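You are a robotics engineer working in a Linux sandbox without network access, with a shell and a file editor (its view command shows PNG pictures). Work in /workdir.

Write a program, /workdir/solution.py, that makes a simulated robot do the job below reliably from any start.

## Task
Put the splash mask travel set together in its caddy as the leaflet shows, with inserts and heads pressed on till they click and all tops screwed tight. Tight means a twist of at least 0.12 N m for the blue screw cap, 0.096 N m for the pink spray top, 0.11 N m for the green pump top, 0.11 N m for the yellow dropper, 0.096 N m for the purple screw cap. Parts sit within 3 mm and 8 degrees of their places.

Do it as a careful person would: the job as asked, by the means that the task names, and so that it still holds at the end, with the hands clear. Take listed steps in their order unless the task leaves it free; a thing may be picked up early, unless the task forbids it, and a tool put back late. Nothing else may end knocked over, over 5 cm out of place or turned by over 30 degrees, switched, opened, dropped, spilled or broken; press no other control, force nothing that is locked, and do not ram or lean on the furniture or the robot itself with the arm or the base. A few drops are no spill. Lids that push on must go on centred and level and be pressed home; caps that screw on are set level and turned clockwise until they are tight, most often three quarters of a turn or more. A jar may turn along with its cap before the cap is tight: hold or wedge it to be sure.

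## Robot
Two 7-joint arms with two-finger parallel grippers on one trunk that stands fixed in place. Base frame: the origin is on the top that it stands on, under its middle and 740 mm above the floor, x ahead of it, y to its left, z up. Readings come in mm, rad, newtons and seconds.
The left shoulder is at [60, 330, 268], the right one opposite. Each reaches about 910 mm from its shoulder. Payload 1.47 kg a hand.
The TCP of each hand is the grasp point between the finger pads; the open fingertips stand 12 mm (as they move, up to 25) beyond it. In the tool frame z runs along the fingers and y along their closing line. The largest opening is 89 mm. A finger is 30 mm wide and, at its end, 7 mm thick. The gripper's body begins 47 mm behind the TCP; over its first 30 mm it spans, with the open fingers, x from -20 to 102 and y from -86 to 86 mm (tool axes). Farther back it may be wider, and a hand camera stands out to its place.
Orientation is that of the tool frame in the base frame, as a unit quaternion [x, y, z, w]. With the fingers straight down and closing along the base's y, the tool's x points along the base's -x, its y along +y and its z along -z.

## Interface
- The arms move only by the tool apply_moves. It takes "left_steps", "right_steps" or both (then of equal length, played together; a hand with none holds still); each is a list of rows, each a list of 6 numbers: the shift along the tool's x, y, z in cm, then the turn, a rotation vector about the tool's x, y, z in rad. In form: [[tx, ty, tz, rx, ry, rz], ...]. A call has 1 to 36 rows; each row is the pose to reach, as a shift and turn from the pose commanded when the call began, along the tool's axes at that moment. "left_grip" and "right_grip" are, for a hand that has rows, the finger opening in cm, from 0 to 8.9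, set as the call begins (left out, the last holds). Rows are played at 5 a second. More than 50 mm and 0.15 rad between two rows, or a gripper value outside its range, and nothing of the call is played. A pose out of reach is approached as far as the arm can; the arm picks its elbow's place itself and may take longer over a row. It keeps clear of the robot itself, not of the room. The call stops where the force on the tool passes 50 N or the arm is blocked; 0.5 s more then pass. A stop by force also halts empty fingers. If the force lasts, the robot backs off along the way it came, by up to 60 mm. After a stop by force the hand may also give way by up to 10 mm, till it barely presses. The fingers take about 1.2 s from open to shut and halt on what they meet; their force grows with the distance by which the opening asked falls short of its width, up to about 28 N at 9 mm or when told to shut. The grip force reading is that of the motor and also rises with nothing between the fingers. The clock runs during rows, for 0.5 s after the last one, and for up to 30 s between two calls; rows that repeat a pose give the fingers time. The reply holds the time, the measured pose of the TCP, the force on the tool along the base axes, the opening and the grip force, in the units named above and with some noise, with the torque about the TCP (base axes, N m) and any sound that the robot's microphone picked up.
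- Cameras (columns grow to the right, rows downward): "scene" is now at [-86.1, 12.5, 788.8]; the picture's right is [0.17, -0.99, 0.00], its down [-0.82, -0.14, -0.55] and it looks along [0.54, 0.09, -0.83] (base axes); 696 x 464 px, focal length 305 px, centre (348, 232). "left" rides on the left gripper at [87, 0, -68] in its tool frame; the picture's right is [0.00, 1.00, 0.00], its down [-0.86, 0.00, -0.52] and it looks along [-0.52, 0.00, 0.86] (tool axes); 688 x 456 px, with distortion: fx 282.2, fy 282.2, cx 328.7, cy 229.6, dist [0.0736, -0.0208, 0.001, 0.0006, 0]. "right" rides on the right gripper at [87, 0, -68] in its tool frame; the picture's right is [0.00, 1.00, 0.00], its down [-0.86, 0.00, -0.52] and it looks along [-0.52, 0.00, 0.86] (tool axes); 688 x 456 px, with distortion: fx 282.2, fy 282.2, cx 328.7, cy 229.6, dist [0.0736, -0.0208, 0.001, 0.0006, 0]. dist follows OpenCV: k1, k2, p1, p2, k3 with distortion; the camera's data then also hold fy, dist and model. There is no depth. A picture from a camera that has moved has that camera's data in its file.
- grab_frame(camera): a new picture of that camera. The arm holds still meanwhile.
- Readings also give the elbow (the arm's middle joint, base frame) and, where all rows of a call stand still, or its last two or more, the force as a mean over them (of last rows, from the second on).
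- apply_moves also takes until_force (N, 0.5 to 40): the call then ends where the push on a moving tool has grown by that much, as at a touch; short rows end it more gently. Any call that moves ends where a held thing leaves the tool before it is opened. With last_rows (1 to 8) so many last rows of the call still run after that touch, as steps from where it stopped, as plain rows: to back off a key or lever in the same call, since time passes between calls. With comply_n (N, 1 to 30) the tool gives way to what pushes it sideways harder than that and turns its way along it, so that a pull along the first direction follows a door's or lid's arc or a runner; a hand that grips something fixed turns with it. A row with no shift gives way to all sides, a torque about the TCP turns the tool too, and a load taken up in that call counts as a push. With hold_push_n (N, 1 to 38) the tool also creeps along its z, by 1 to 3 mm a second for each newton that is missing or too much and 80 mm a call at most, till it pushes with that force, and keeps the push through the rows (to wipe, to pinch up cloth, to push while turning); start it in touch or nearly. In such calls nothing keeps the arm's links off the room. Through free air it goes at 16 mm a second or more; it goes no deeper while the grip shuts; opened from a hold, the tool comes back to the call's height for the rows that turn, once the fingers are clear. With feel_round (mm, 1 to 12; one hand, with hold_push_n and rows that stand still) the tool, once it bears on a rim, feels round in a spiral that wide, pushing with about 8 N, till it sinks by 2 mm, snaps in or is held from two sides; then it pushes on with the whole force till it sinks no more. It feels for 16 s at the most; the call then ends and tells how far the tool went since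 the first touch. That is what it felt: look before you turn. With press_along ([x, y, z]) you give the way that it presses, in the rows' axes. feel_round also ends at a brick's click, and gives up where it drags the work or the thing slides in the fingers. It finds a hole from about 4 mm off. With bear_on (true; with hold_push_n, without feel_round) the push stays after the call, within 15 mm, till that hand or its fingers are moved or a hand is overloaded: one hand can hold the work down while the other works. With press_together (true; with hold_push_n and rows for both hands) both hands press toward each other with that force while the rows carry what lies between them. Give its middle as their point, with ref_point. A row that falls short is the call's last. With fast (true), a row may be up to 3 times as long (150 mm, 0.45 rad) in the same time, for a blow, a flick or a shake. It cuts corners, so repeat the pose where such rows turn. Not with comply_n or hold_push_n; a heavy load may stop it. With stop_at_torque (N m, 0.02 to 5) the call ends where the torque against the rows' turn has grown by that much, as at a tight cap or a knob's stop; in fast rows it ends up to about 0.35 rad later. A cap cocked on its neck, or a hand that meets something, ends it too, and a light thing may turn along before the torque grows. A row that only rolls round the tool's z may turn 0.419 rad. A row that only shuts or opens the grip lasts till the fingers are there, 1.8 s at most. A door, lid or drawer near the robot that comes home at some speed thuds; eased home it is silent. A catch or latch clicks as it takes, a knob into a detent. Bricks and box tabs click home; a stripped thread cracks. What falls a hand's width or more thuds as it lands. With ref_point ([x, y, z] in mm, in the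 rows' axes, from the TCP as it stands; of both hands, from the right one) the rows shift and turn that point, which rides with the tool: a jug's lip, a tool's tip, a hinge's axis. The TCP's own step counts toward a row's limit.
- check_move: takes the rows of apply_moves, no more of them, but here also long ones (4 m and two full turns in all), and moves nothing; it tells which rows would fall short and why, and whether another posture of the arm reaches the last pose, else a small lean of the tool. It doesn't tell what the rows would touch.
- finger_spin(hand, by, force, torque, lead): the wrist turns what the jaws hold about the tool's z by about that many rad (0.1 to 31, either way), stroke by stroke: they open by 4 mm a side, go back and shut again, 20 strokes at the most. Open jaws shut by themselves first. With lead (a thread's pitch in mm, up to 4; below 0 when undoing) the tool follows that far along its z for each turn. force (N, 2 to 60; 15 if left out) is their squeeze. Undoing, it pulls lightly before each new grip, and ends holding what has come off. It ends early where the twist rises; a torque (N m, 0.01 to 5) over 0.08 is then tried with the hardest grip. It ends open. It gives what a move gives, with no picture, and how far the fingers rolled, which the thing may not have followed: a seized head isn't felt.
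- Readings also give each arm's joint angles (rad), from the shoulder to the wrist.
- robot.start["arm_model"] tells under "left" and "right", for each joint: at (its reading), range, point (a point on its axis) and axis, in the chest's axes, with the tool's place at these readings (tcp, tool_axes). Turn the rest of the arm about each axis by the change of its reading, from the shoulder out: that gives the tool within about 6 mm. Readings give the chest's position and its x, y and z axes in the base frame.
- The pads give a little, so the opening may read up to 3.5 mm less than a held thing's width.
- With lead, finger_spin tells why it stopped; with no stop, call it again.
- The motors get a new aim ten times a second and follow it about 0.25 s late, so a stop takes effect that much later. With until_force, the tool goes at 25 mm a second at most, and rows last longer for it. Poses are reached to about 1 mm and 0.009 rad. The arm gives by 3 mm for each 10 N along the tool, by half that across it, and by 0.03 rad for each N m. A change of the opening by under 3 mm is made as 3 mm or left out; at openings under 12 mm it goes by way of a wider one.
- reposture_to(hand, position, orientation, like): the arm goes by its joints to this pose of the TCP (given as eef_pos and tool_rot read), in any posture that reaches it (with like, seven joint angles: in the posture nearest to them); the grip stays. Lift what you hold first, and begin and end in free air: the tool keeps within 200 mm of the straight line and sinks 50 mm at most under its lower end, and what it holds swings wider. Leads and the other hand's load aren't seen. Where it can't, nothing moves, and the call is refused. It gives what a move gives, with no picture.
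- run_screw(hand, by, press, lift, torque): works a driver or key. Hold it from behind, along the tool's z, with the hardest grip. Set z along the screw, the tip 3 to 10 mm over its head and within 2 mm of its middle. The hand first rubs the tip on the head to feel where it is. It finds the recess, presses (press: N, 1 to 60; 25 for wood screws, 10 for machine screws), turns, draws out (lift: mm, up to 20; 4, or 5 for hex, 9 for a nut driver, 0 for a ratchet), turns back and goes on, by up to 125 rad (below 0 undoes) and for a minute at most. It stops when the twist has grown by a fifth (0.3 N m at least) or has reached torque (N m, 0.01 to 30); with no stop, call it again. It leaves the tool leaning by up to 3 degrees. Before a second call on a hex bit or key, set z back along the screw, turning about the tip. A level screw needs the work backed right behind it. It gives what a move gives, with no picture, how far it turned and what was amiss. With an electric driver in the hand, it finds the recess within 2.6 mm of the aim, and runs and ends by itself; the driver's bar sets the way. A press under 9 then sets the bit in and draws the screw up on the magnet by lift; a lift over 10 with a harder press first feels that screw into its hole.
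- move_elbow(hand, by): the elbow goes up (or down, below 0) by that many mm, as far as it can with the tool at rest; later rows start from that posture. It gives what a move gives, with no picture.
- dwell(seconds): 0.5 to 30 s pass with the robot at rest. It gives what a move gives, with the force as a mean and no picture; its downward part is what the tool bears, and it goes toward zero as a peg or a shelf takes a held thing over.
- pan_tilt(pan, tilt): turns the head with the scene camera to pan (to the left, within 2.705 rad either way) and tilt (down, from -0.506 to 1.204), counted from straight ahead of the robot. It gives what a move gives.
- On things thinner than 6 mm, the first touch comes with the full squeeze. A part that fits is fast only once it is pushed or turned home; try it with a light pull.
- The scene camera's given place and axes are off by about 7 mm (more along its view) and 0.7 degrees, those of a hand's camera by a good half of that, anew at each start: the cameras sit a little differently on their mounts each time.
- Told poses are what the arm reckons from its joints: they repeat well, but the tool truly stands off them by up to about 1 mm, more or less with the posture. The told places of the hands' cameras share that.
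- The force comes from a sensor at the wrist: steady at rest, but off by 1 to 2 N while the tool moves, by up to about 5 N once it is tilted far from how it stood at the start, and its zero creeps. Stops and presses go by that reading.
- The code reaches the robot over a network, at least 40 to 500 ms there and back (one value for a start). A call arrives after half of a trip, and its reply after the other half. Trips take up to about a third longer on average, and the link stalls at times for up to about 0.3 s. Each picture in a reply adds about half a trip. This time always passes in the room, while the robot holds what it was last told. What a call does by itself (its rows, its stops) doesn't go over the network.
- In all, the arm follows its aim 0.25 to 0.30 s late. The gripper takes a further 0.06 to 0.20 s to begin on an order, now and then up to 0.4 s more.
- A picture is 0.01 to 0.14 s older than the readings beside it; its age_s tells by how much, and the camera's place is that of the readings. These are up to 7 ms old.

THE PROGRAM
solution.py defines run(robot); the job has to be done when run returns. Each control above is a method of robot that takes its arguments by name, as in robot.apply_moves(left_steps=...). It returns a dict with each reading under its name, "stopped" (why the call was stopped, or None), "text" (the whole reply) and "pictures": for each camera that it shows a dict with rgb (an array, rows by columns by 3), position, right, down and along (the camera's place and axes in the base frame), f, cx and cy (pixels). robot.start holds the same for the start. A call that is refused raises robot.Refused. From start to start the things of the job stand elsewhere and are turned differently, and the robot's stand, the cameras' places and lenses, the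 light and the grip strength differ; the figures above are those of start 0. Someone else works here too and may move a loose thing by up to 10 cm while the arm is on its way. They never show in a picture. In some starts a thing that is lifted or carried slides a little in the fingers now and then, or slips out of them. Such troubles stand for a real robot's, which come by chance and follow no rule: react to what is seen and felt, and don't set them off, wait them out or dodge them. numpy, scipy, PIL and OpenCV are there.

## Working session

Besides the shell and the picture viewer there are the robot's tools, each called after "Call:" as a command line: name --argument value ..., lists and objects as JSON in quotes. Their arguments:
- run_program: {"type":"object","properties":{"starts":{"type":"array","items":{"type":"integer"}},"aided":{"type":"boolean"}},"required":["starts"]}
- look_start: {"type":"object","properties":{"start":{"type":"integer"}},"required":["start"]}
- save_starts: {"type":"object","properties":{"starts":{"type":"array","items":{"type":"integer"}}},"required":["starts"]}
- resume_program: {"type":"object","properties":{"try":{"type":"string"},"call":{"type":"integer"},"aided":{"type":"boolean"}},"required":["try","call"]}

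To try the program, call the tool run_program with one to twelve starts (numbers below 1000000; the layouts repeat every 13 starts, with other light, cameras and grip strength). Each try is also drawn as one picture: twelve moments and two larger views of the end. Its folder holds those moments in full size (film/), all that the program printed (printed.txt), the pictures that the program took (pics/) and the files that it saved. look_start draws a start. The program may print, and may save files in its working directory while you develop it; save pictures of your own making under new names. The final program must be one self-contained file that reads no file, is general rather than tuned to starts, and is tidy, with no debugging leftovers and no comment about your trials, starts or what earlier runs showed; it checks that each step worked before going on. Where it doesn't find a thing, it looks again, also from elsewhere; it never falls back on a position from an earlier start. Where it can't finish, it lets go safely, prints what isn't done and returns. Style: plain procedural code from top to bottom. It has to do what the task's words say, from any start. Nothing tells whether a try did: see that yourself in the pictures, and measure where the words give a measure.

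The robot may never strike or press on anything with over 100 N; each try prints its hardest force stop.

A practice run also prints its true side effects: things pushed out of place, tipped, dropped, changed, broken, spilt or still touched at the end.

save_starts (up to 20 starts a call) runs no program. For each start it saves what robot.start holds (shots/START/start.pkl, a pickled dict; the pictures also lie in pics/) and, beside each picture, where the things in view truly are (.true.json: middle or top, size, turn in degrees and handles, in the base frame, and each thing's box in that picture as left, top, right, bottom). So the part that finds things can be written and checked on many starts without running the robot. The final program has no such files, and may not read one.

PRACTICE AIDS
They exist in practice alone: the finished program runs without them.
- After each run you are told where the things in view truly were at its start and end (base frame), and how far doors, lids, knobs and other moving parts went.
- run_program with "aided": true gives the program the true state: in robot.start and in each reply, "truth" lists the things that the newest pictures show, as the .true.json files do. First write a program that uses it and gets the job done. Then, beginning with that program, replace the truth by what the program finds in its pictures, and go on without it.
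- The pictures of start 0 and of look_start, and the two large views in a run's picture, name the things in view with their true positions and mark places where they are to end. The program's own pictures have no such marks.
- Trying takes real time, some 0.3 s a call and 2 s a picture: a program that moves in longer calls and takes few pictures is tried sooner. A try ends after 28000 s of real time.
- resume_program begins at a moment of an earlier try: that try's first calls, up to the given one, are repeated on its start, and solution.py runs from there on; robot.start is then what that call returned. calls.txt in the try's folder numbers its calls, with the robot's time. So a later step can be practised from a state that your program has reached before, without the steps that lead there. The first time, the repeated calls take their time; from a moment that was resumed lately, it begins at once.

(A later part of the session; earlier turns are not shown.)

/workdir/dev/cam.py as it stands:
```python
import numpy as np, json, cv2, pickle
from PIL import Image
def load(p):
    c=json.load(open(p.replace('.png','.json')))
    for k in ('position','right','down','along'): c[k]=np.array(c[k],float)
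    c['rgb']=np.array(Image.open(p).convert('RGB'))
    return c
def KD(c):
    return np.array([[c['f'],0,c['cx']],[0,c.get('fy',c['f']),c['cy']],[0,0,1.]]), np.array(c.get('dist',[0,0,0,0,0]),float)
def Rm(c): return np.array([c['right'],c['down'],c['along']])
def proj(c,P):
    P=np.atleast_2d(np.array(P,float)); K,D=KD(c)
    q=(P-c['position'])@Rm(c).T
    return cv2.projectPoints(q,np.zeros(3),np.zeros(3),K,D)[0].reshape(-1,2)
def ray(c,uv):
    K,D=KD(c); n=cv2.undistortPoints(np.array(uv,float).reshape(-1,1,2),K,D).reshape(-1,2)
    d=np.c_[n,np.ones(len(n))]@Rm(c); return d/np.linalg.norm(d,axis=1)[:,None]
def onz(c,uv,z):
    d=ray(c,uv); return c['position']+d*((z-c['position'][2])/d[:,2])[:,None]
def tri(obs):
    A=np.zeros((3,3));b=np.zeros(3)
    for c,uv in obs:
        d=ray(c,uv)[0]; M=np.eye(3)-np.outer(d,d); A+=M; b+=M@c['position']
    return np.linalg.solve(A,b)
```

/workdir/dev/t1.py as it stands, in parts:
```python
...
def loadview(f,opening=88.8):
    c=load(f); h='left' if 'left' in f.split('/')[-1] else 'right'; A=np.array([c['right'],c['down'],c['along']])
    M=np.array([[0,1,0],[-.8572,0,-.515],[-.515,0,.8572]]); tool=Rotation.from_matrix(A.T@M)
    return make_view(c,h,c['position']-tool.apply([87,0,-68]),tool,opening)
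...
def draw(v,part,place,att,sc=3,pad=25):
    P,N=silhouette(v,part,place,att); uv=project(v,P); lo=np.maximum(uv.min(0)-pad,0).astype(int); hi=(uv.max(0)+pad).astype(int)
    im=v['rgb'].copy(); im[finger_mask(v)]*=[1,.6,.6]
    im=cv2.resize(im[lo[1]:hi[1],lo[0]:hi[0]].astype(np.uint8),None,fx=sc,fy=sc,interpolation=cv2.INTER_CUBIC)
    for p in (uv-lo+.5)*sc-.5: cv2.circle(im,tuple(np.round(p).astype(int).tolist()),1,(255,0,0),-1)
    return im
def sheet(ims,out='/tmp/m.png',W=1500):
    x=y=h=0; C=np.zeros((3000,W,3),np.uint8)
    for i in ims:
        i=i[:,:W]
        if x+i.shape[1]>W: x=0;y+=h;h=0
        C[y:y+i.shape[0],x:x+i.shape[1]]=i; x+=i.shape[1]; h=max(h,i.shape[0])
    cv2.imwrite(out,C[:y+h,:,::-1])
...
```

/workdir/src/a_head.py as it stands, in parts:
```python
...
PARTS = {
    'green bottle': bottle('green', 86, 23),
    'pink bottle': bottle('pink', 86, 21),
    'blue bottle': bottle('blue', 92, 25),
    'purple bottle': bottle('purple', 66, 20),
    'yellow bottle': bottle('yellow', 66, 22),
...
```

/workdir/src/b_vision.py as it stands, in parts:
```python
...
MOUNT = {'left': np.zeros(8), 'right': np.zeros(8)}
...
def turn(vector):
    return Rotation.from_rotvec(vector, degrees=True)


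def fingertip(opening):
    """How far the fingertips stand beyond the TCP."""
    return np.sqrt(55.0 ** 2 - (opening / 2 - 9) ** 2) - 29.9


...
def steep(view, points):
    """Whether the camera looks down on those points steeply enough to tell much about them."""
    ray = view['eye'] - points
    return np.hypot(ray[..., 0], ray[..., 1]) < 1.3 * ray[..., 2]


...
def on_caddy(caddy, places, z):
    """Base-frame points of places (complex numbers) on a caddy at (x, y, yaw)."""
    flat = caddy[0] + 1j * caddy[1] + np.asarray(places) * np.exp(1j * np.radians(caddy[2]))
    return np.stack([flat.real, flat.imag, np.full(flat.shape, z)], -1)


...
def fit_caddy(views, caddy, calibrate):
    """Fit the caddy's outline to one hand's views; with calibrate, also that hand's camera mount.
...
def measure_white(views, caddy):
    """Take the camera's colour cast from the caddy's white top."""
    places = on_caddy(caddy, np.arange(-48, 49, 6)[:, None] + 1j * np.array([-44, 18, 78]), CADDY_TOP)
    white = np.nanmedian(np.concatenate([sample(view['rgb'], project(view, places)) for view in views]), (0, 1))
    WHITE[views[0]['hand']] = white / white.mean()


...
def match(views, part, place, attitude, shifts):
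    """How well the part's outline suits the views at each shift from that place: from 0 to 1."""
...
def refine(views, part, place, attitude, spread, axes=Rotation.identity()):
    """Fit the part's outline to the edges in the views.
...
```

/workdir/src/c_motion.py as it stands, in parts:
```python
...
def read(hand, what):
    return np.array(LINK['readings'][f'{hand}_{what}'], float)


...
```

```bash
cd /workdir; for s in 1 2 4; do grep -A1 " repo " runs/011_start$s/log.txt | grep -v "^--" | paste - - | sed 's/F \[.*j1//' | awk '{ for(i=1;i<=NF;i++) if ($i=="J") { j=$(i+2); gsub(/[\[,]/,"",j); if (j+0<0.5) print } }' | cut -c1-200 | sed 's/\s\+/ /g'; echo; done; cd dev; cat > t6.py <<'E'
from t1 import *
import re
def runinfo(run):
    L=open(f'/workdir/runs/{run}/log.txt').read().split('\n'); F=sorted(glob.glob(f'/workdir/runs/{run}/pics/*.png')); F=[f for f in F if '000_' not in f]
    pics=[];cur=None;op={'l':88.8,'r':88.8};cal={};k=0
    for l in L:
        if l.startswith('====='): cur=l[6:]
        m=re.match(r'\d+ [\d.]+ \w+ (\w) .* op ([\d.]+)',l)
        if m: op[m[1]]=float(m[2])
        m=re.match(r"(\d+) PIC .*'(left|right)'",l)
        if m: pics.append(dict(n=int(m[1]),h=m[2],op=op[m[2][0]],name=cur,f=F[k])); k+=1
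    for h in MOUNT:
        MOUNT[h]=np.zeros(8); V=[loadview(p['f']) for p in pics if p['name'] is None and p['h']==h]
        c0=[443,-60 if int(run.split('start')[1])%13 in (1,7,9) else 40,0]
        V=[v for v in V if steep(v,np.r_[c0[:2],40])]
        cal[h],_=fit_caddy(V,np.array(c0,float),True); measure_white(V,cal[h])
    return pics,cal
if __name__=='__main__':
  for run in sys.argv[1:]:
    pics,cal=runinfo(run); print(run,cal); ims=[]
    for p in pics:
        if p['name'] and abs(p['op']-PARTS[p['name']]['width'])<2:
            v=loadview(p['f'],p['op']); part=PARTS[p['name']]; h=p['h']
            c,q=fit_caddy([v],cal[h],False)
            tcp_over=part['grip']+fingertip(part['width']); place=v['tcp']+v['tool'].apply([0,0,tcp_over])
            att=v['tool']*turn([0,180,0])*turn([0,0,180])
            a,t=refine([v],part,place,att,[3,3,0,0,0,5 if part['turns'] else 0],v['tool'])
            a2,t2=refine([v],part,place,att,[3,3,5,0,0,0],v['tool'])
            ims.append(draw(v,part,a,t,sc=2,pad=8))
            B=part['colour']+' bottle'; s=''
            if B in PARTS and part['how']!='stand':
                b0=on_caddy(cal[h],complex(*part['spot']),16.); b,ba=refine([v],PARTS[B],b0,turn([0,0,0]),[2,2,0,0,0,3]); s=(b-b0)[:2]
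            print('%-18s'%p['name'],'caddy',c-cal[h],'%.2f'%q,'inhand',v['tool'].inv().apply(a-place)[:2],'free z',v['tool'].inv().apply(a2-place),'bottle',s)
    sheet(ims)
E
python3 t6.py 011_start1 011_start4
```

```text
57 105.7 repo r [297.1, -377.7, 167.4] yaw-180.2 0.28 J right [0.281, -0.871, -0.466, 2.848, -0.386, 1.14, 0.141]
136 221.5 repo l [330.0, 180.5, 166.8] yaw-149.9 0.34 J left [0.335, -0.492, 0.169, 2.683, 0.093, 0.948, 0.958]
157 249.0 repo l [317.9, 171.9, 167.1] yaw-180.1 0.37 J left [0.374, -0.52, 0.171, 2.7, 0.106, 0.955, 0.459]
178 275.8 repo l [318.5, 121.4, 166.8] yaw-180.2 0.41 J left [0.415, -0.407, 0.255, 2.613, 0.131, 0.925, 0.567]
235 369.5 repo l [254.1, 119.3, 166.8] yaw-179.9 0.28 J left [0.283, -0.661, 0.527, 2.731, 0.367, 1.033, 0.52]
419 693.6 repo l [408.7, 280.1, 175.7] yaw-90.8 0.46 J left [0.459, -0.349, -0.304, 2.534, -0.131, 0.944, 1.806]

115 182.1 repo r [295.2, -141.1, 166.1] yaw-180.0 0.42 J right [0.421, -0.527, 0.251, 2.7, 0.152, 0.962, 0.552]
122 190.4 repo r [296.1, -141.1, 166.6] yaw-180.0 0.41 J right [0.41, -0.529, 0.26, 2.7, 0.157, 0.96, 0.545]
126 194.4 repo r [299.8, -210.9, 230.2] yaw-180.0 0.39 J right [0.386, -0.737, 0.059, 2.653, 0.047, 1.222, 0.415]
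216 314.9 repo l [297.7, 349.3, 167.3] yaw-240.0 0.43 J left [0.428, -0.906, -0.49, 2.859, -0.417, 1.157, -0.764]
250 375.3 repo l [278.4, 205.7, 175.1] yaw-194.3 0.13 ['the left upper arm leant on something, up to 30 N', 'stops so far: 1', 'stopped (left hand): the arm was blocked (upper arm on something outsi
314 482.2 repo l [300.1, 401.5, 170.4] yaw-239.7 0.34 ['stops so far: 1'] J left [0.342, -0.89, -0.595, 2.81, -0.492, 1.176, -0.901]
449 694.0 repo l [291.3, 365.5, 182.8] yaw-180.2 0.18 ['the left upper arm leant on something, up to 142 N', 'hardest press of base, trunk or arm so far: 140 N', 'stops so far: 2', 'stopped (left ha

25 38.0 repo l [493.8, 50.4, 179.8] yaw-350.0 0.50 J left [0.497, 0.199, 0.079, 1.939, -0.016, 1.004, -2.384]
117 170.7 repo r [296.0, -141.5, 166.7] yaw-180.0 0.42 J right [0.422, -0.529, 0.244, 2.702, 0.152, 0.96, 0.546]
203 271.9 repo l [298.3, 349.8, 166.6] yaw-240.0 0.43 J left [0.428, -0.899, -0.494, 2.857, -0.417, 1.154, -0.766]
321 490.3 repo l [302.0, 400.5, 171.2] yaw-239.9 0.38 J left [0.382, -0.904, -0.623, 2.803, -0.517, 1.189, -0.873]
438 656.7 repo l [409.2, 294.3, 175.8] yaw-90.5 0.48 J left [0.483, -0.36, -0.365, 2.534, -0.161, 0.953, 1.798]
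458 679.5 repo l [279.8, 367.8, 182.5] yaw-180.2 0.16 ['the left upper arm leant on something, up to 129 N', 'hardest press of base, trunk or arm so far: 127 N', 'stops so far: 1', 'stopped (left ha

011_start1 {'left': array([442.95, -62.11,  -0.11]), 'right': array([441.71, -60.4 ,  -0.06])}
green bottle       caddy [0.02 0.04 0.01] 0.96 inhand [1.14 0.28] free z [1.   0.39 0.08] bottle 
pink bottle        caddy [ 0.12  0.14 -0.02] 0.90 inhand [ 0.81 -0.09] free z [-0.47  0.03  1.16] bottle 
blue bottle        caddy [ 0.16 -0.01 -0.05] 0.82 inhand [1.16 0.15] free z [1.04 0.15 0.12] bottle 
purple bottle      caddy [-0.51  0.13 -0.12] 0.70 inhand [1.69 0.68] free z [-0.34  0.    1.41] bottle 
yellow bottle      caddy [-1.34  0.19 -0.37] 0.68 inhand [1.19 0.11] free z [ 0.1  -0.03  0.78] bottle 
purple ball insert caddy [-0.2   0.21 -0.1 ] 0.68 inhand [0.7  0.29] free z [0.63 0.29 0.07] bottle [-0.02  0.68]
yellow wiper       caddy [-0.43 -0.01 -0.16] 0.63 inhand [ 2.26 -0.05] free z [ 0.52 -0.07  1.8 ] bottle [1.08 0.53]
blue reducer       caddy [ 0.03  0.11 -0.  ] 0.71 inhand [ 1.6  -0.38] free z [ 0.29 -0.37  1.2 ] bottle [0.69 0.25]
green pump top     caddy [-0.47 -0.66 -0.02] 0.80 inhand [-0.16  0.24] free z [ 0.26  0.26 -0.53] bottle [-0.18 -1.45]
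pink spray top     caddy [-0.36 -0.09  0.04] 0.89 inhand [0.73 0.23] free z [ 1.03  0.22 -0.4 ] bottle [-0.76 -0.16]
purple screw cap   caddy [-0.17 -0.88  0.02] 0.57 inhand [1.75 0.25] free z [0.92 0.25 1.17] bottle [-0.52 -0.46]
yellow dropper     caddy [-0.13 -0.23 -0.02] 0.72 inhand [-0.04  0.15] free z [ 0.42  0.19 -0.52] bottle [0.02 0.3 ]
blue screw cap     caddy [-0.46 -0.06 -0.1 ] 0.68 inhand [2.13 0.24] free z [0.62 0.08 1.75] bottle [-0.01  0.34]
white pump head    caddy [-0.19 -0.14 -0.12] 0.65 inhand [ 1.57 -0.45] free z [ 8.25  1.17 -8.87] bottle 
pink hood          caddy [-0.11 -0.27 -0.12] 0.66 inhand [1.55 0.38] free z [ 1.57  0.37 -0.01] bottle [-0.66 -0.27]
011_start4 {'left': array([444.59,  40.4 ,  -0.06]), 'right': array([442.86,  39.  ,   0.09])}
green bottle       caddy [0.25 0.3  0.01] 0.96 inhand [ 0.73 -0.09] free z [-0.42 -0.13  0.97] bottle 
pink bottle        caddy [ 0.17 -0.07  0.01] 0.90 inhand [0.8  0.01] free z [ 0.68 -0.05  0.09] bottle 
blue bottle        caddy [0.17 0.23 0.06] 0.82 inhand [2.42 0.79] free z [ 4.49 -0.2  -1.43] bottle 
purple bottle      caddy [ 0.03  0.18 -0.02] 0.70 inhand [0.43 0.33] free z [-0.13  0.33  0.48] bottle 
yellow bottle      caddy [-0.11  0.16 -0.03] 0.54 inhand [0.28 0.58] free z [-1.03  0.04  1.01] bottle 
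purple ball insert caddy [-0.61  0.6  -0.18] 0.70 inhand [0.45 1.23] free z [-0.15  1.13  1.06] bottle [-0.77  0.39]
yellow wiper       caddy [-0.3   0.5  -0.02] 0.63 inhand [0.08 0.83] free z [ 0.13  0.84 -0.03] bottle [-0.56  0.3 ]
blue reducer       caddy [-0.02 -0.01  0.02] 0.70 inhand [1.78 0.41] free z [0.5  0.42 1.43] bottle [ 0.62 -0.34]
green pump top     caddy [-0.08 -1.02  0.17] 0.60 inhand [0.49 0.3 ] free z [ 0.51  0.33 -0.03] bottle [-0.99 -0.63]
pink spray top     caddy [-0.14 -0.24  0.02] 0.84 inhand [0.18 0.36] free z [-0.33  0.31  0.79] bottle [-0.25 -1.79]
purple screw cap   caddy [-0.19 -0.37  0.02] 0.63 inhand [-1.16  0.11] free z [-0.59  0.14 -0.82] bottle [-0.55  1.27]
yellow dropper     caddy [-0.01 -0.1   0.02] 0.78 inhand [1.38 0.38] free z [0.99 0.36 0.57] bottle [-0.89  1.34]
blue screw cap     caddy [ 0.07 -0.09  0.08] 0.67 inhand [-0.59  0.32] free z [ 0.3   0.37 -0.89] bottle [0.13 0.65]
white pump head    caddy [-0.07  0.13  0.07] 0.66 inhand [ 1.09 -0.48] free z [ 3.97  0.05 -3.99] bottle 
pink hood          caddy [0.09 0.24 0.05] 0.66 inhand [-0.95  0.27] free z [-0.08  0.34 -0.86] bottle [-4.31  0.08]
spatula            caddy [ 0.16  0.35 -0.08] 0.57 inhand [2.73 0.81] free z [0.48 0.66 2.97] bottle 
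funnel             caddy [ 0.28  0.54 -0.14] 0.54 inhand [-0.02  0.43] free z [-0.13  0.43  0.11] bottle 
```

View /tmp/m.png

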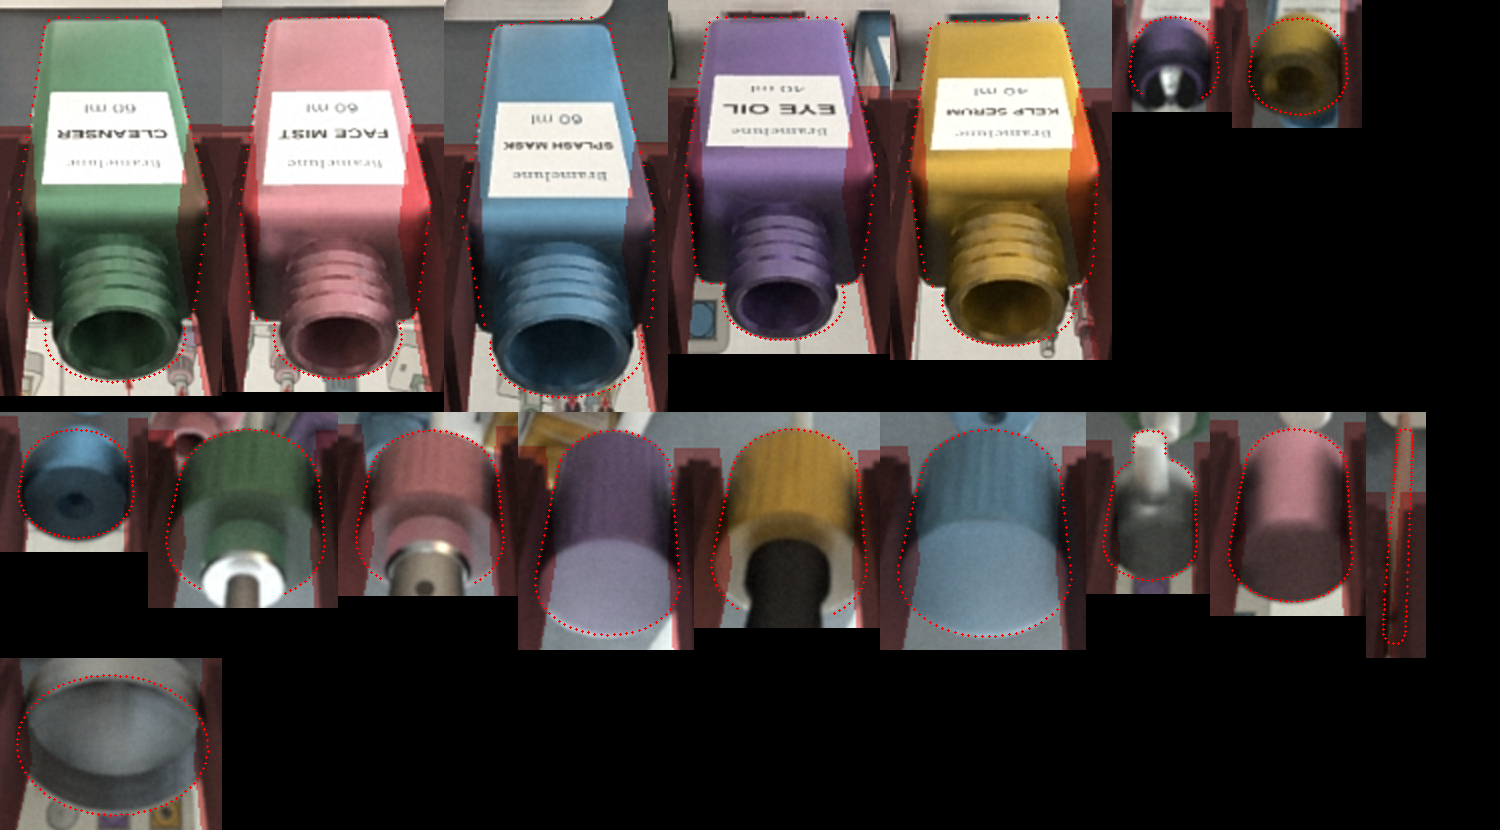

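```bash
cd /workdir && ls && cat build.sh && wc -l src/* && cat src/a_head.py src/b_vision.py
```

```text
__pycache__
build.sh
dev
pics
runs
shots
solution.py
src
start0
#!/bin/bash
# usage: build.sh [extra files]  (dev build adds src/z_dev.py)
cd /workdir; : > solution.py
for f in src/a_head.py src/b_vision.py src/c_motion.py src/d_job.py "$@"; do [ -s solution.py ] && printf '\n\n' >> solution.py; cat $f >> solution.py; done
python3 -m py_compile solution.py && wc -l solution.py
   89 src/a_head.py
  309 src/b_vision.py
   98 src/c_motion.py
  324 src/d_job.py
   67 src/z_dev.py
  887 total
"""Assemble the splash mask travel set in its caddy, in the order of the leaflet.

Lengths are in mm, angles in degrees, forces in N, unless a name says otherwise.
"""
import cv2
import numpy as np
from scipy.optimize import least_squares
from scipy.spatial.transform import Rotation

# ---------------------------------------------------------------- the product

MAT_TOP, CADDY_TOP, RACK_TOP = 8.0, 40.0, 64.0
CADDY_HALF, CADDY_CORNER, POCKET_HALF = (62.0, 108.0), 11.0, 17.5
# Places in the caddy's own frame, from the leaflet's plan.
POCKETS = {'blue': (-31, -75), 'pink': (-31, -13), 'green': (-31, 49),
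           'yellow': (31, -75), 'purple': (31, -13)}
FUNNEL_HOLE, SPATULA_SLOT = (31, 49), (0, 91)
# Middle hue, half of the range, width of its soft edge and least saturation, once the caddy looks white.
COLOURS = {'blue': (205, 25, 15, 0.25), 'purple': (275, 38, 15, 0.15), 'pink': (348, 19, 10, 0.16),
           'yellow': (50, 11.5, 5, 0.26), 'green': (125, 52, 15, 0.15), 'copper': (15, 9, 5, 0.25)}


def rounded_box(half_x, half_y, corner, step=3.0):
    """Points round a rounded rectangle and their outward normals, as complex numbers."""
    points, normals = [], []
    for quarter, (a, b) in enumerate([(half_x, half_y), (half_y, half_x)] * 2):
        side = np.arange(corner - b, b - corner, step)
        arc = np.exp(1j * np.linspace(0, np.pi / 2, 8, endpoint=False))
        points.append(np.r_[a + 1j * side, a - corner + 1j * (b - corner) + corner * arc] * 1j ** quarter)
        normals.append(np.r_[np.ones(len(side)), arc] * 1j ** quarter)
    return np.concatenate(points), np.concatenate(normals)


def prism(half_x, half_y, corner, bottom, top, fillet=0.0, shift=0.0):
    """Surface points of an upright convex piece whose edges are rounded off."""
    rim, normals = rounded_box(half_x, half_y, corner, step=15)
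    rings = [(rim - normals * fillet * inset, z) for inset, rise in ((1, 0), (0.3, 0.3), (0, 1))
             for z in (bottom + fillet * rise, top - fillet * rise)]
    return np.vstack([np.c_[ring.real + shift, ring.imag, np.full(len(ring), z)] for ring, z in rings])


def cylinder(diameter, bottom, top, fillet=0.0):
    return prism(diameter / 2, diameter / 2, diameter / 2, bottom, top, fillet)


def bottle(colour, height, neck):
    return dict(colour=colour, width=34, turns=4, rest=MAT_TOP, hang=0, grip=height - 36, other=[],
                body=[prism(17, 17, 3, 0, height - 14, 3), cylinder(neck, height - 14, height, 0.6)],
                how='stand', spot=POCKETS[colour], mouth=CADDY_TOP, seat=16)


def fitting(colour, width, height, rest, hang, grip, other, **goal):
    return dict(colour=colour, width=width, turns=0, rest=rest, hang=hang, grip=grip, other=other,
                body=[cylinder(width, 0, height, 0.8)], spot=POCKETS[colour], **goal)


# The parts in the leaflet's order. A part's origin is the middle of the face that it rests on.
#   body, other  its pieces that have its colour, and the remaining ones
#   turns        in how many ways it looks the same about its axis (0: it is round)
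#   rest, seat   the origin's height as the part is laid out, and once it is fitted
#   hang, grip   how far it reaches below the origin; how far above it the fingertips take it
#   mouth        the height of what it goes into or over;  tight: the twist asked for, in N m
PARTS = {
    'green bottle': bottle('green', 86, 23),
    'pink bottle': bottle('pink', 86, 21),
    'blue bottle': bottle('blue', 92, 25),
    'purple bottle': bottle('purple', 66, 20),
    'yellow bottle': bottle('yellow', 66, 22),
    'purple ball insert': fitting('purple', 18, 8, RACK_TOP, 8, 1.5, [cylinder(11.5, 8, 14, 3)],
                                  how='press', mouth=82, seat=82),
    'yellow wiper': fitting('yellow', 20, 8, RACK_TOP, 8, 1.5, [], how='press', mouth=82, seat=82),
    'blue reducer': fitting('blue', 23.2, 8, RACK_TOP, 8, 1.5, [], how='press', mouth=108, seat=108),
    'green pump top': fitting('green', 30, 18, RACK_TOP, 48, 3, [cylinder(15, 18, 25), cylinder(6, 25, 35)],
                              how='screw', mouth=102, seat=89, tight=0.11),
    'pink spray top': fitting('pink', 28, 18, RACK_TOP, 48, 3, [cylinder(15, 18, 39)],
                              how='screw', mouth=102, seat=89, tight=0.096),
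    'purple screw cap': fitting('purple', 26.7, 33, MAT_TOP, 0, 14, [], how='screw', mouth=96, seat=69, tight=0.096),
    'yellow dropper': fitting('yellow', 28.8, 27, RACK_TOP, 36, 10, [cylinder(14.5, 27, 54, 5)],
                              how='screw', mouth=90, seat=69, tight=0.11),
    'blue screw cap': fitting('blue', 32, 27, MAT_TOP, 0, 9, [], how='screw', mouth=116, seat=95, tight=0.12),
    'white pump head': dict(colour='white', width=18, turns=1, rest=MAT_TOP, hang=0, grip=5, other=[],
                            body=[cylinder(18, 0, 18, 0.8), prism(8, 2.8, 0.5, 11, 17, 2, shift=15)],
                            how='press', spot=POCKETS['green'], mouth=124, seat=114),
    'pink hood': fitting('pink', 22.8, 26, MAT_TOP, 0, 7, [], how='press', mouth=128, seat=107),
    'spatula': dict(colour='copper', width=4, turns=2, rest=44, hang=0, grip=60, other=[],
                    body=[prism(6, 2, 1.5, 18, 80, 1.5)], how='stand', spot=SPATULA_SLOT, mouth=CADDY_TOP, seat=20),
    'funnel': dict(colour='steel', width=38, turns=0, rest=44, hang=0, grip=39, other=[],
                   body=[cylinder(37, 49.9, 50)], how='stand', spot=FUNNEL_HOLE, mouth=CADDY_TOP, seat=20),
}
# ---------------------------------------------------------------- pictures

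# Per hand: the camera's shift and turn on its mount, the tool's lean, and the colour of white.
MOUNT = {'left': np.zeros(8), 'right': np.zeros(8)}
WHITE = {'left': np.ones(3), 'right': np.ones(3)}


def turn(vector):
    return Rotation.from_rotvec(vector, degrees=True)


def fingertip(opening):
    """How far the fingertips stand beyond the TCP."""
    return np.sqrt(55.0 ** 2 - (opening / 2 - 9) ** 2) - 29.9


def make_view(picture, hand, tcp, tool, opening):
    return dict(hand=hand, rgb=picture['rgb'].astype(np.float32), tcp=tcp, tool=tool, opening=opening,
                eye=np.array(picture['position'], float), maps={},
                axes=np.array([picture['right'], picture['down'], picture['along']], float),
                focal=np.array([picture['f'], picture['fy']]), dist=picture['dist'],
                centre=np.array([picture['cx'], picture['cy']]))


def project(view, points):
    """Pixel places of points given in the base frame."""
    mount = MOUNT[view['hand']]
    points = view['tcp'] + (points - view['tcp']) @ turn([mount[6], mount[7], 0]).as_matrix()
    seen = ((points - view['eye']) @ view['axes'].T - mount[:3]) @ turn(mount[3:6]).as_matrix()
    depth = np.maximum(seen[..., 2], 1.0)
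    x, y = seen[..., 0] / depth, seen[..., 1] / depth
    k1, k2, p1, p2, k3 = view['dist']
    r2 = np.minimum(x * x + y * y, 3.0)
    gain = 1 + r2 * (k1 + r2 * (k2 + r2 * k3))
    bent = np.stack([x * gain + 2 * p1 * x * y + p2 * (r2 + 2 * x * x),
                     y * gain + 2 * p2 * x * y + p1 * (r2 + 2 * y * y)], -1)
    return bent * view['focal'] + view['centre']


def sample(image, pixels):
    """Values of an image at a 2-D array of pixel places; NaN outside it."""
    pixels = np.clip(pixels, -9, 9999).astype(np.float32)
    return cv2.remap(image, pixels[..., 0], pixels[..., 1], cv2.INTER_LINEAR,
                     borderMode=cv2.BORDER_CONSTANT, borderValue=(np.nan,) * 3)


def finger_mask(view):
    """The pixels that the gripper's own fingers may hide."""
    mask = np.zeros(view['rgb'].shape[:2], np.uint8)
    gap, tip = view['opening'] / 2, fingertip(view['opening'])
    for side in (-1, 1):
        pad = [(gap - 0.5, tip + 1), (gap + 11, tip + 1), (gap - 0.5, tip - 70), (gap + 24, tip - 45)]
        linkage = [(gap + 8, tip - 42), (gap + 26, tip - 42), (gap, -50), (80, -50)]
        for piece in (pad, linkage):
            corners = [(x, side * y, z) for x in (-16, 16) for y, z in piece]
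            pixels = project(view, view['tcp'] + view['tool'].apply(corners))
            cv2.fillConvexPoly(mask, cv2.convexHull(pixels.astype(np.int32)), 1)
    return mask > 0


def likeness(view, colour):
    """Per pixel, from 0 to 1, how much it looks like that colour; NaN behind the fingers."""
    if colour not in view['maps']:
        rgb = cv2.GaussianBlur(view['rgb'], (0, 0), 0.6) / WHITE[view['hand']].astype(np.float32)
        hue, saturation, value = cv2.split(cv2.cvtColor(rgb, cv2.COLOR_RGB2HSV))
        if colour in COLOURS:
            middle, half, soft, least = COLOURS[colour]
            hue += 25 * (saturation - 0.42)  # widens the gap between yellow and the rack's wood
            image = np.clip(0.5 + (half - np.abs((hue - middle + 180) % 360 - 180)) / soft, 0, 1)
            image *= np.clip(0.5 + (saturation - least) / 0.12, 0, 1) * np.clip(value / 15 - 1, 0, 1)
        else:
            image = value / np.percentile(value, 98)
            if colour == 'white':
                image = np.clip(2 * image - 0.8, 0, 1) * np.clip(2.5 - saturation / 0.1, 0, 1)
        image[finger_mask(view)] = np.nan
        view['maps'][colour] = image.astype(np.float32)
    return view['maps'][colour]


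def find_edges(view, pixels, normals, reach, colour):
    """Along each normal, how far off the colour changes most from the inner to the outer one, and how much."""
    steps = np.arange(-reach - 1.5, reach + 1.6, 0.5)
    along = pixels[:, None] + normals[:, None] * steps[:, None]
    across = normals[:, None, ::-1] * [1, -1]
    profile = sum(sample(view['rgb'], along + across * side) for side in (-1, 0, 1)) / 3
    change = np.nan_to_num(profile[:, :-2] - profile[:, 2:])
    overall = np.ones((1, 1, 3)) if colour == 'white' else change.sum(1, keepdims=True)
    overall /= np.linalg.norm(overall, axis=2, keepdims=True) + 1e-9
    fall = np.linalg.norm(change, axis=2) if colour == 'steel' else (change * overall).sum(2)
    near = fall[:, 2:-2].argmax(1)[:, None] + np.arange(5)
    weights = np.maximum(np.take_along_axis(fall, near, 1), 0) ** 2 + 1e-9
    clear = np.isfinite(sample(likeness(view, 'steel'), along)).all(1)
    return (weights * steps[1:-1][near]).sum(1) / weights.sum(1), np.where(clear, fall.max(1), np.nan)


def steep(view, points):
    """Whether the camera looks down on those points steeply enough to tell much about them."""
    ray = view['eye'] - points
    return np.hypot(ray[..., 0], ray[..., 1]) < 1.3 * ray[..., 2]


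def floor_grid(xs, ys, z):
    return np.stack([*np.meshgrid(xs, ys, indexing='ij'), np.full((len(xs), len(ys)), z)], -1)


# ---------------------------------------------------------------- finding the caddy

TABLE_X, TABLE_Y = (200.0, 720.0), (-560.0, 560.0)


def on_caddy(caddy, places, z):
    """Base-frame points of places (complex numbers) on a caddy at (x, y, yaw)."""
    flat = caddy[0] + 1j * caddy[1] + np.asarray(places) * np.exp(1j * np.radians(caddy[2]))
    return np.stack([flat.real, flat.imag, np.full(flat.shape, z)], -1)


def find_caddy(views):
    """Match the caddy's top, with its pockets, to the views laid flat. Gives (x, y, yaw) and a score."""
    xs, ys = np.arange(*TABLE_X, 3.0), np.arange(*TABLE_Y, 3.0)
    layers = np.array([sample(likeness(view, 'steel'), project(view, floor_grid(xs, ys, CADDY_TOP)))
                       for view in views])
    flat = (np.nansum(layers, 0) + 0.05) / (np.isfinite(layers).sum(0) + 0.1)
    span = np.arange(-45, 46) * 3.0
    best = (None, -1.0)
    for yaw in range(0, 360, 3):
        place = (span[:, None] + 1j * span) * np.exp(-1j * np.radians(yaw))
        beyond = np.maximum(np.abs(place.real) - CADDY_HALF[0], np.abs(place.imag) - CADDY_HALF[1])
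        top = beyond < 0
        for x, y in POCKETS.values():
            top &= np.maximum(np.abs(place.real - x), np.abs(place.imag - y)) > POCKET_HALF + 1
        scores = cv2.matchTemplate(flat.astype(np.float32), top.astype(np.float32), cv2.TM_CCOEFF_NORMED,
                                   mask=(beyond < 12).astype(np.float32))
        scores = np.nan_to_num(scores, nan=0, posinf=0, neginf=0)
        i, j = np.unravel_index(scores.argmax(), scores.shape)
        if scores[i, j] > best[1]:
            best = (np.array([xs[i + 45], ys[j + 45], yaw]), scores[i, j])
    return best


def fit_caddy(views, caddy, calibrate):
    """Fit the caddy's outline to one hand's views; with calibrate, also that hand's camera mount.

    Gives the caddy's (x, y, yaw) and the share of the edge points in view that fit.
    """
    hand = views[0]['hand']
    rim, outward = rounded_box(*CADDY_HALF, CADDY_CORNER)
    spread = np.r_[50, 50, 2, 0.3, [10, 10, 10, 2, 2, 2, 1, 1] if calibrate else []]
    first = np.r_[caddy, 0.0, MOUNT[hand] if calibrate else []]

    def outline(state, grow=0.0):
        if calibrate:
            MOUNT[hand] = state[4:]
        return on_caddy(state, rim + outward * (state[3] + grow), CADDY_TOP)

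    def misfit(state):
        points = outline(state)
        return np.concatenate([((project(view, points[use]) - found) * normals).sum(1)
                               for view, use, found, normals in edges] + [(state - first) / spread])

    state = first
    for reach in (18, 10, 5, 3, 2) if calibrate else (4, 2):
        points, edges, in_view = outline(state), [], 0
        for view in views:
            pixels = project(view, points)
            normals = (np.roll(pixels, -1, 0) - np.roll(pixels, 1, 0))[:, ::-1] * [1, -1]
            normals *= np.sign(((project(view, outline(state, 1.0)) - pixels) * normals).sum(1))[:, None]
            normals /= np.linalg.norm(normals, axis=1)[:, None] + 1e-9
            offsets, fall = find_edges(view, pixels, normals, reach, 'white')
            wall_hidden = ((view['eye'] - points) * (outline(state, 1.0) - points)).sum(1) < 0
            use = wall_hidden & (fall > 10)
            in_view += (wall_hidden & np.isfinite(fall)).sum()
            edges.append((view, use, (pixels + normals * offsets[:, None])[use], normals[use]))
        state = least_squares(misfit, state, loss='cauchy', f_scale=reach / 8).x
    return state[:3], (np.abs(misfit(state)[:-len(state)]) < 0.6).sum() / max(in_view, 60)


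def measure_white(views, caddy):
    """Take the camera's colour cast from the caddy's white top."""
    places = on_caddy(caddy, np.arange(-48, 49, 6)[:, None] + 1j * np.array([-44, 18, 78]), CADDY_TOP)
    white = np.nanmedian(np.concatenate([sample(view['rgb'], project(view, places)) for view in views]), (0, 1))
    WHITE[views[0]['hand']] = white / white.mean()


# ---------------------------------------------------------------- finding the parts

def silhouette(view, part, place, attitude):
    """Points on the visible outline of a part's coloured pieces, and their outward pixel normals."""
    hulls = []
    for piece in part['body'] + part['other']:
        corners = place + attitude.apply(piece)
        pixels = project(view, corners)
        order = cv2.convexHull(pixels.astype(np.float32), returnPoints=False)[:, 0]
        order = np.r_[order, order[0]]
        sides = np.diff(pixels[order], axis=0)
        lengths = np.linalg.norm(sides, axis=1) + 1e-9
        hulls.append((corners[order], pixels[order[:-1]], sides[:, ::-1] * [1, -1] / lengths[:, None], lengths))
    points, normals = [], []
    for index, (corners, _, outward, lengths) in enumerate(hulls[:len(part['body'])]):
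        ends = np.r_[0, np.cumsum(lengths)]
        marks = np.linspace(0, ends[-1], int(np.clip(ends[-1] / 2.5, 24, 90)), endpoint=False)
        spots = np.stack([np.interp(marks, ends, column) for column in corners.T], -1)
        pixels, free = project(view, spots), np.ones(len(marks), bool)
        for other, (_, starts, other_outward, _) in enumerate(hulls):
            if other != index:
                free &= ((pixels[:, None] - starts) * other_outward).sum(2).max(1) > 1.5
        points.append(spots[free])
        normals.append(outward[np.searchsorted(ends, marks, 'right') - 1][free])
    return np.concatenate(points), np.concatenate(normals)


def match(views, part, place, attitude, shifts):
    """How well the part's outline suits the views at each shift from that place: from 0 to 1."""
    total, count = np.zeros(len(shifts)), np.zeros(len(shifts))
    for view in views:
        points, normals = silhouette(view, part, place, attitude)
        if len(points) and steep(view, place):
            image, pixels = likeness(view, part['colour']), project(view, points + shifts[:, None])
            if part['colour'] == 'steel':
                across, along = (np.abs(sample(image, pixels - way) - sample(image, pixels + way))
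                                 for way in (normals, normals[:, ::-1] * [1, -1]))
                contrast = (across - along) / (across + along + 0.03)
            else:
                contrast = sample(image, pixels - 1.5 * normals) - sample(image, pixels + 1.5 * normals)
            total += np.nansum(contrast, 1) / len(points)
            count += np.isfinite(contrast).mean(1)
    return total / np.maximum(count, 0.6 * min(len(views), 2))


def best_match(views, part, place, attitudes, span):
    """The best score, place and attitude within span of a place."""
    steps = np.arange(-span, span + 0.1, 1.5)
    shifts = floor_grid(steps, steps, 0.0).reshape(-1, 3)
    scores = np.array([match(views, part, place, attitude, shifts) for attitude in attitudes])
    which, where = np.unravel_index(scores.argmax(), scores.shape)
    return scores[which, where], place + shifts[where], attitudes[which]


def refine(views, part, place, attitude, spread, axes=Rotation.identity()):
    """Fit the part's outline to the edges in the views.

    spread tells how far it may be expected to shift along and turn about the given axes.
    """
    def posed(state):
        return place + axes.apply(state[:3]), turn(axes.apply(state[3:6])) * attitude

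    def misfit(free):
        at, turned = posed(free * spread)
        return np.concatenate([((project(view, at + turned.apply(spots)) - found) * normals).sum(1) + free[6]
                               for view, spots, found, normals in edges] + [free])

    spread, free = np.r_[spread, 1.0], np.zeros(7)
    for reach in (4, 2, 1.5):
        (at, turned), edges = posed(free * spread), []
        for view in views:
            points, normals = silhouette(view, part, at, turned)
            if len(points):
                pixels, steel = project(view, points), part['colour'] == 'steel'
                offsets, fall = find_edges(view, pixels, normals, reach, part['colour'])
                found = pixels + normals * offsets[:, None]
                inner, outer = sample(likeness(view, part['colour']), np.array([found - 2 * normals, found + 2 * normals]))
                use = (fall > 4) & (steel | (inner - outer > 0.25))
                edges.append((view, turned.inv().apply(points - at)[use], found[use], normals[use]))
        free = least_squares(misfit, free, loss='cauchy', f_scale=reach / 4).x
    return posed(free * spread)


def upright_attitudes(part):
    return [turn([0, 0, yaw]) for yaw in (range(0, 360 // part['turns'], 15) if part['turns'] else [0])]


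def ring_evidence(flat, radius):
    """Per cell of a flat picture, how well its edges follow a circle round that cell."""
    slope_x, slope_y = np.gradient(cv2.GaussianBlur(flat, (0, 0), 0.7))
    slope = np.nan_to_num(slope_x + 1j * slope_y)
    heading = slope ** 2 / (np.abs(slope) ** 2 + 0.02 ** 2)
    span = np.arange(-int(radius) - 3, int(radius) + 4)
    offset = span[:, None] + 1j * span
    ring = np.exp(-(np.abs(offset) - radius) ** 2) * np.exp(2j * np.angle(offset))
    evidence = cv2.filter2D(heading.real, -1, ring.real) + cv2.filter2D(heading.imag, -1, ring.imag)
    return np.where(np.isfinite(flat), evidence / np.abs(ring).sum(), np.nan)


def candidates(views, part, z):
    """Places on the table where the views agree on the part's colour (or, for steel, its rim) at that height."""
    step = 1.5
    grid = floor_grid(np.arange(*TABLE_X, step), np.arange(*TABLE_Y, step), z)
    layers = [np.where(steep(view, grid), sample(likeness(view, part['colour']), project(view, grid)), np.nan)
              for view in views]
    if part['colour'] == 'steel':
        layers = [ring_evidence(layer, part['width'] / 2 / step) for layer in layers]
    agreed = np.nansum(layers, 0) / np.maximum(np.isfinite(layers).sum(0), min(len(views), 2))
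    if part['colour'] != 'steel':
        size = (part['width'] / 4 + 1) / step
        agreed = cv2.GaussianBlur(agreed, (0, 0), size) - cv2.GaussianBlur(agreed, (0, 0), 2.5 * size)
    peaks = (agreed == cv2.dilate(agreed, np.ones((11, 11)))) & (agreed > 0.03)
    return grid[peaks][np.argsort(-agreed[peaks])]


def search(views, part, caddy):
    """The best score, place and attitude of an upright part anywhere outside the caddy."""
    top = part['rest'] + part['body'][0][:, 2].max()
    spots = [spot for spot in candidates(views, part, top - (0 if part['colour'] == 'steel' else 3)) if not over_caddy(caddy, spot)][:8]
    found = [best_match(views, part, np.r_[spot[:2], part['rest']], upright_attitudes(part), 9) for spot in spots]
    return max(found, key=lambda result: result[0], default=(0.0, None, None))


def over_caddy(caddy, point):
    inside = turn([0, 0, -caddy[2]]).apply([point[0] - caddy[0], point[1] - caddy[1], 0])
    return abs(inside[0]) < CADDY_HALF[0] and abs(inside[1]) < CADDY_HALF[1]
```

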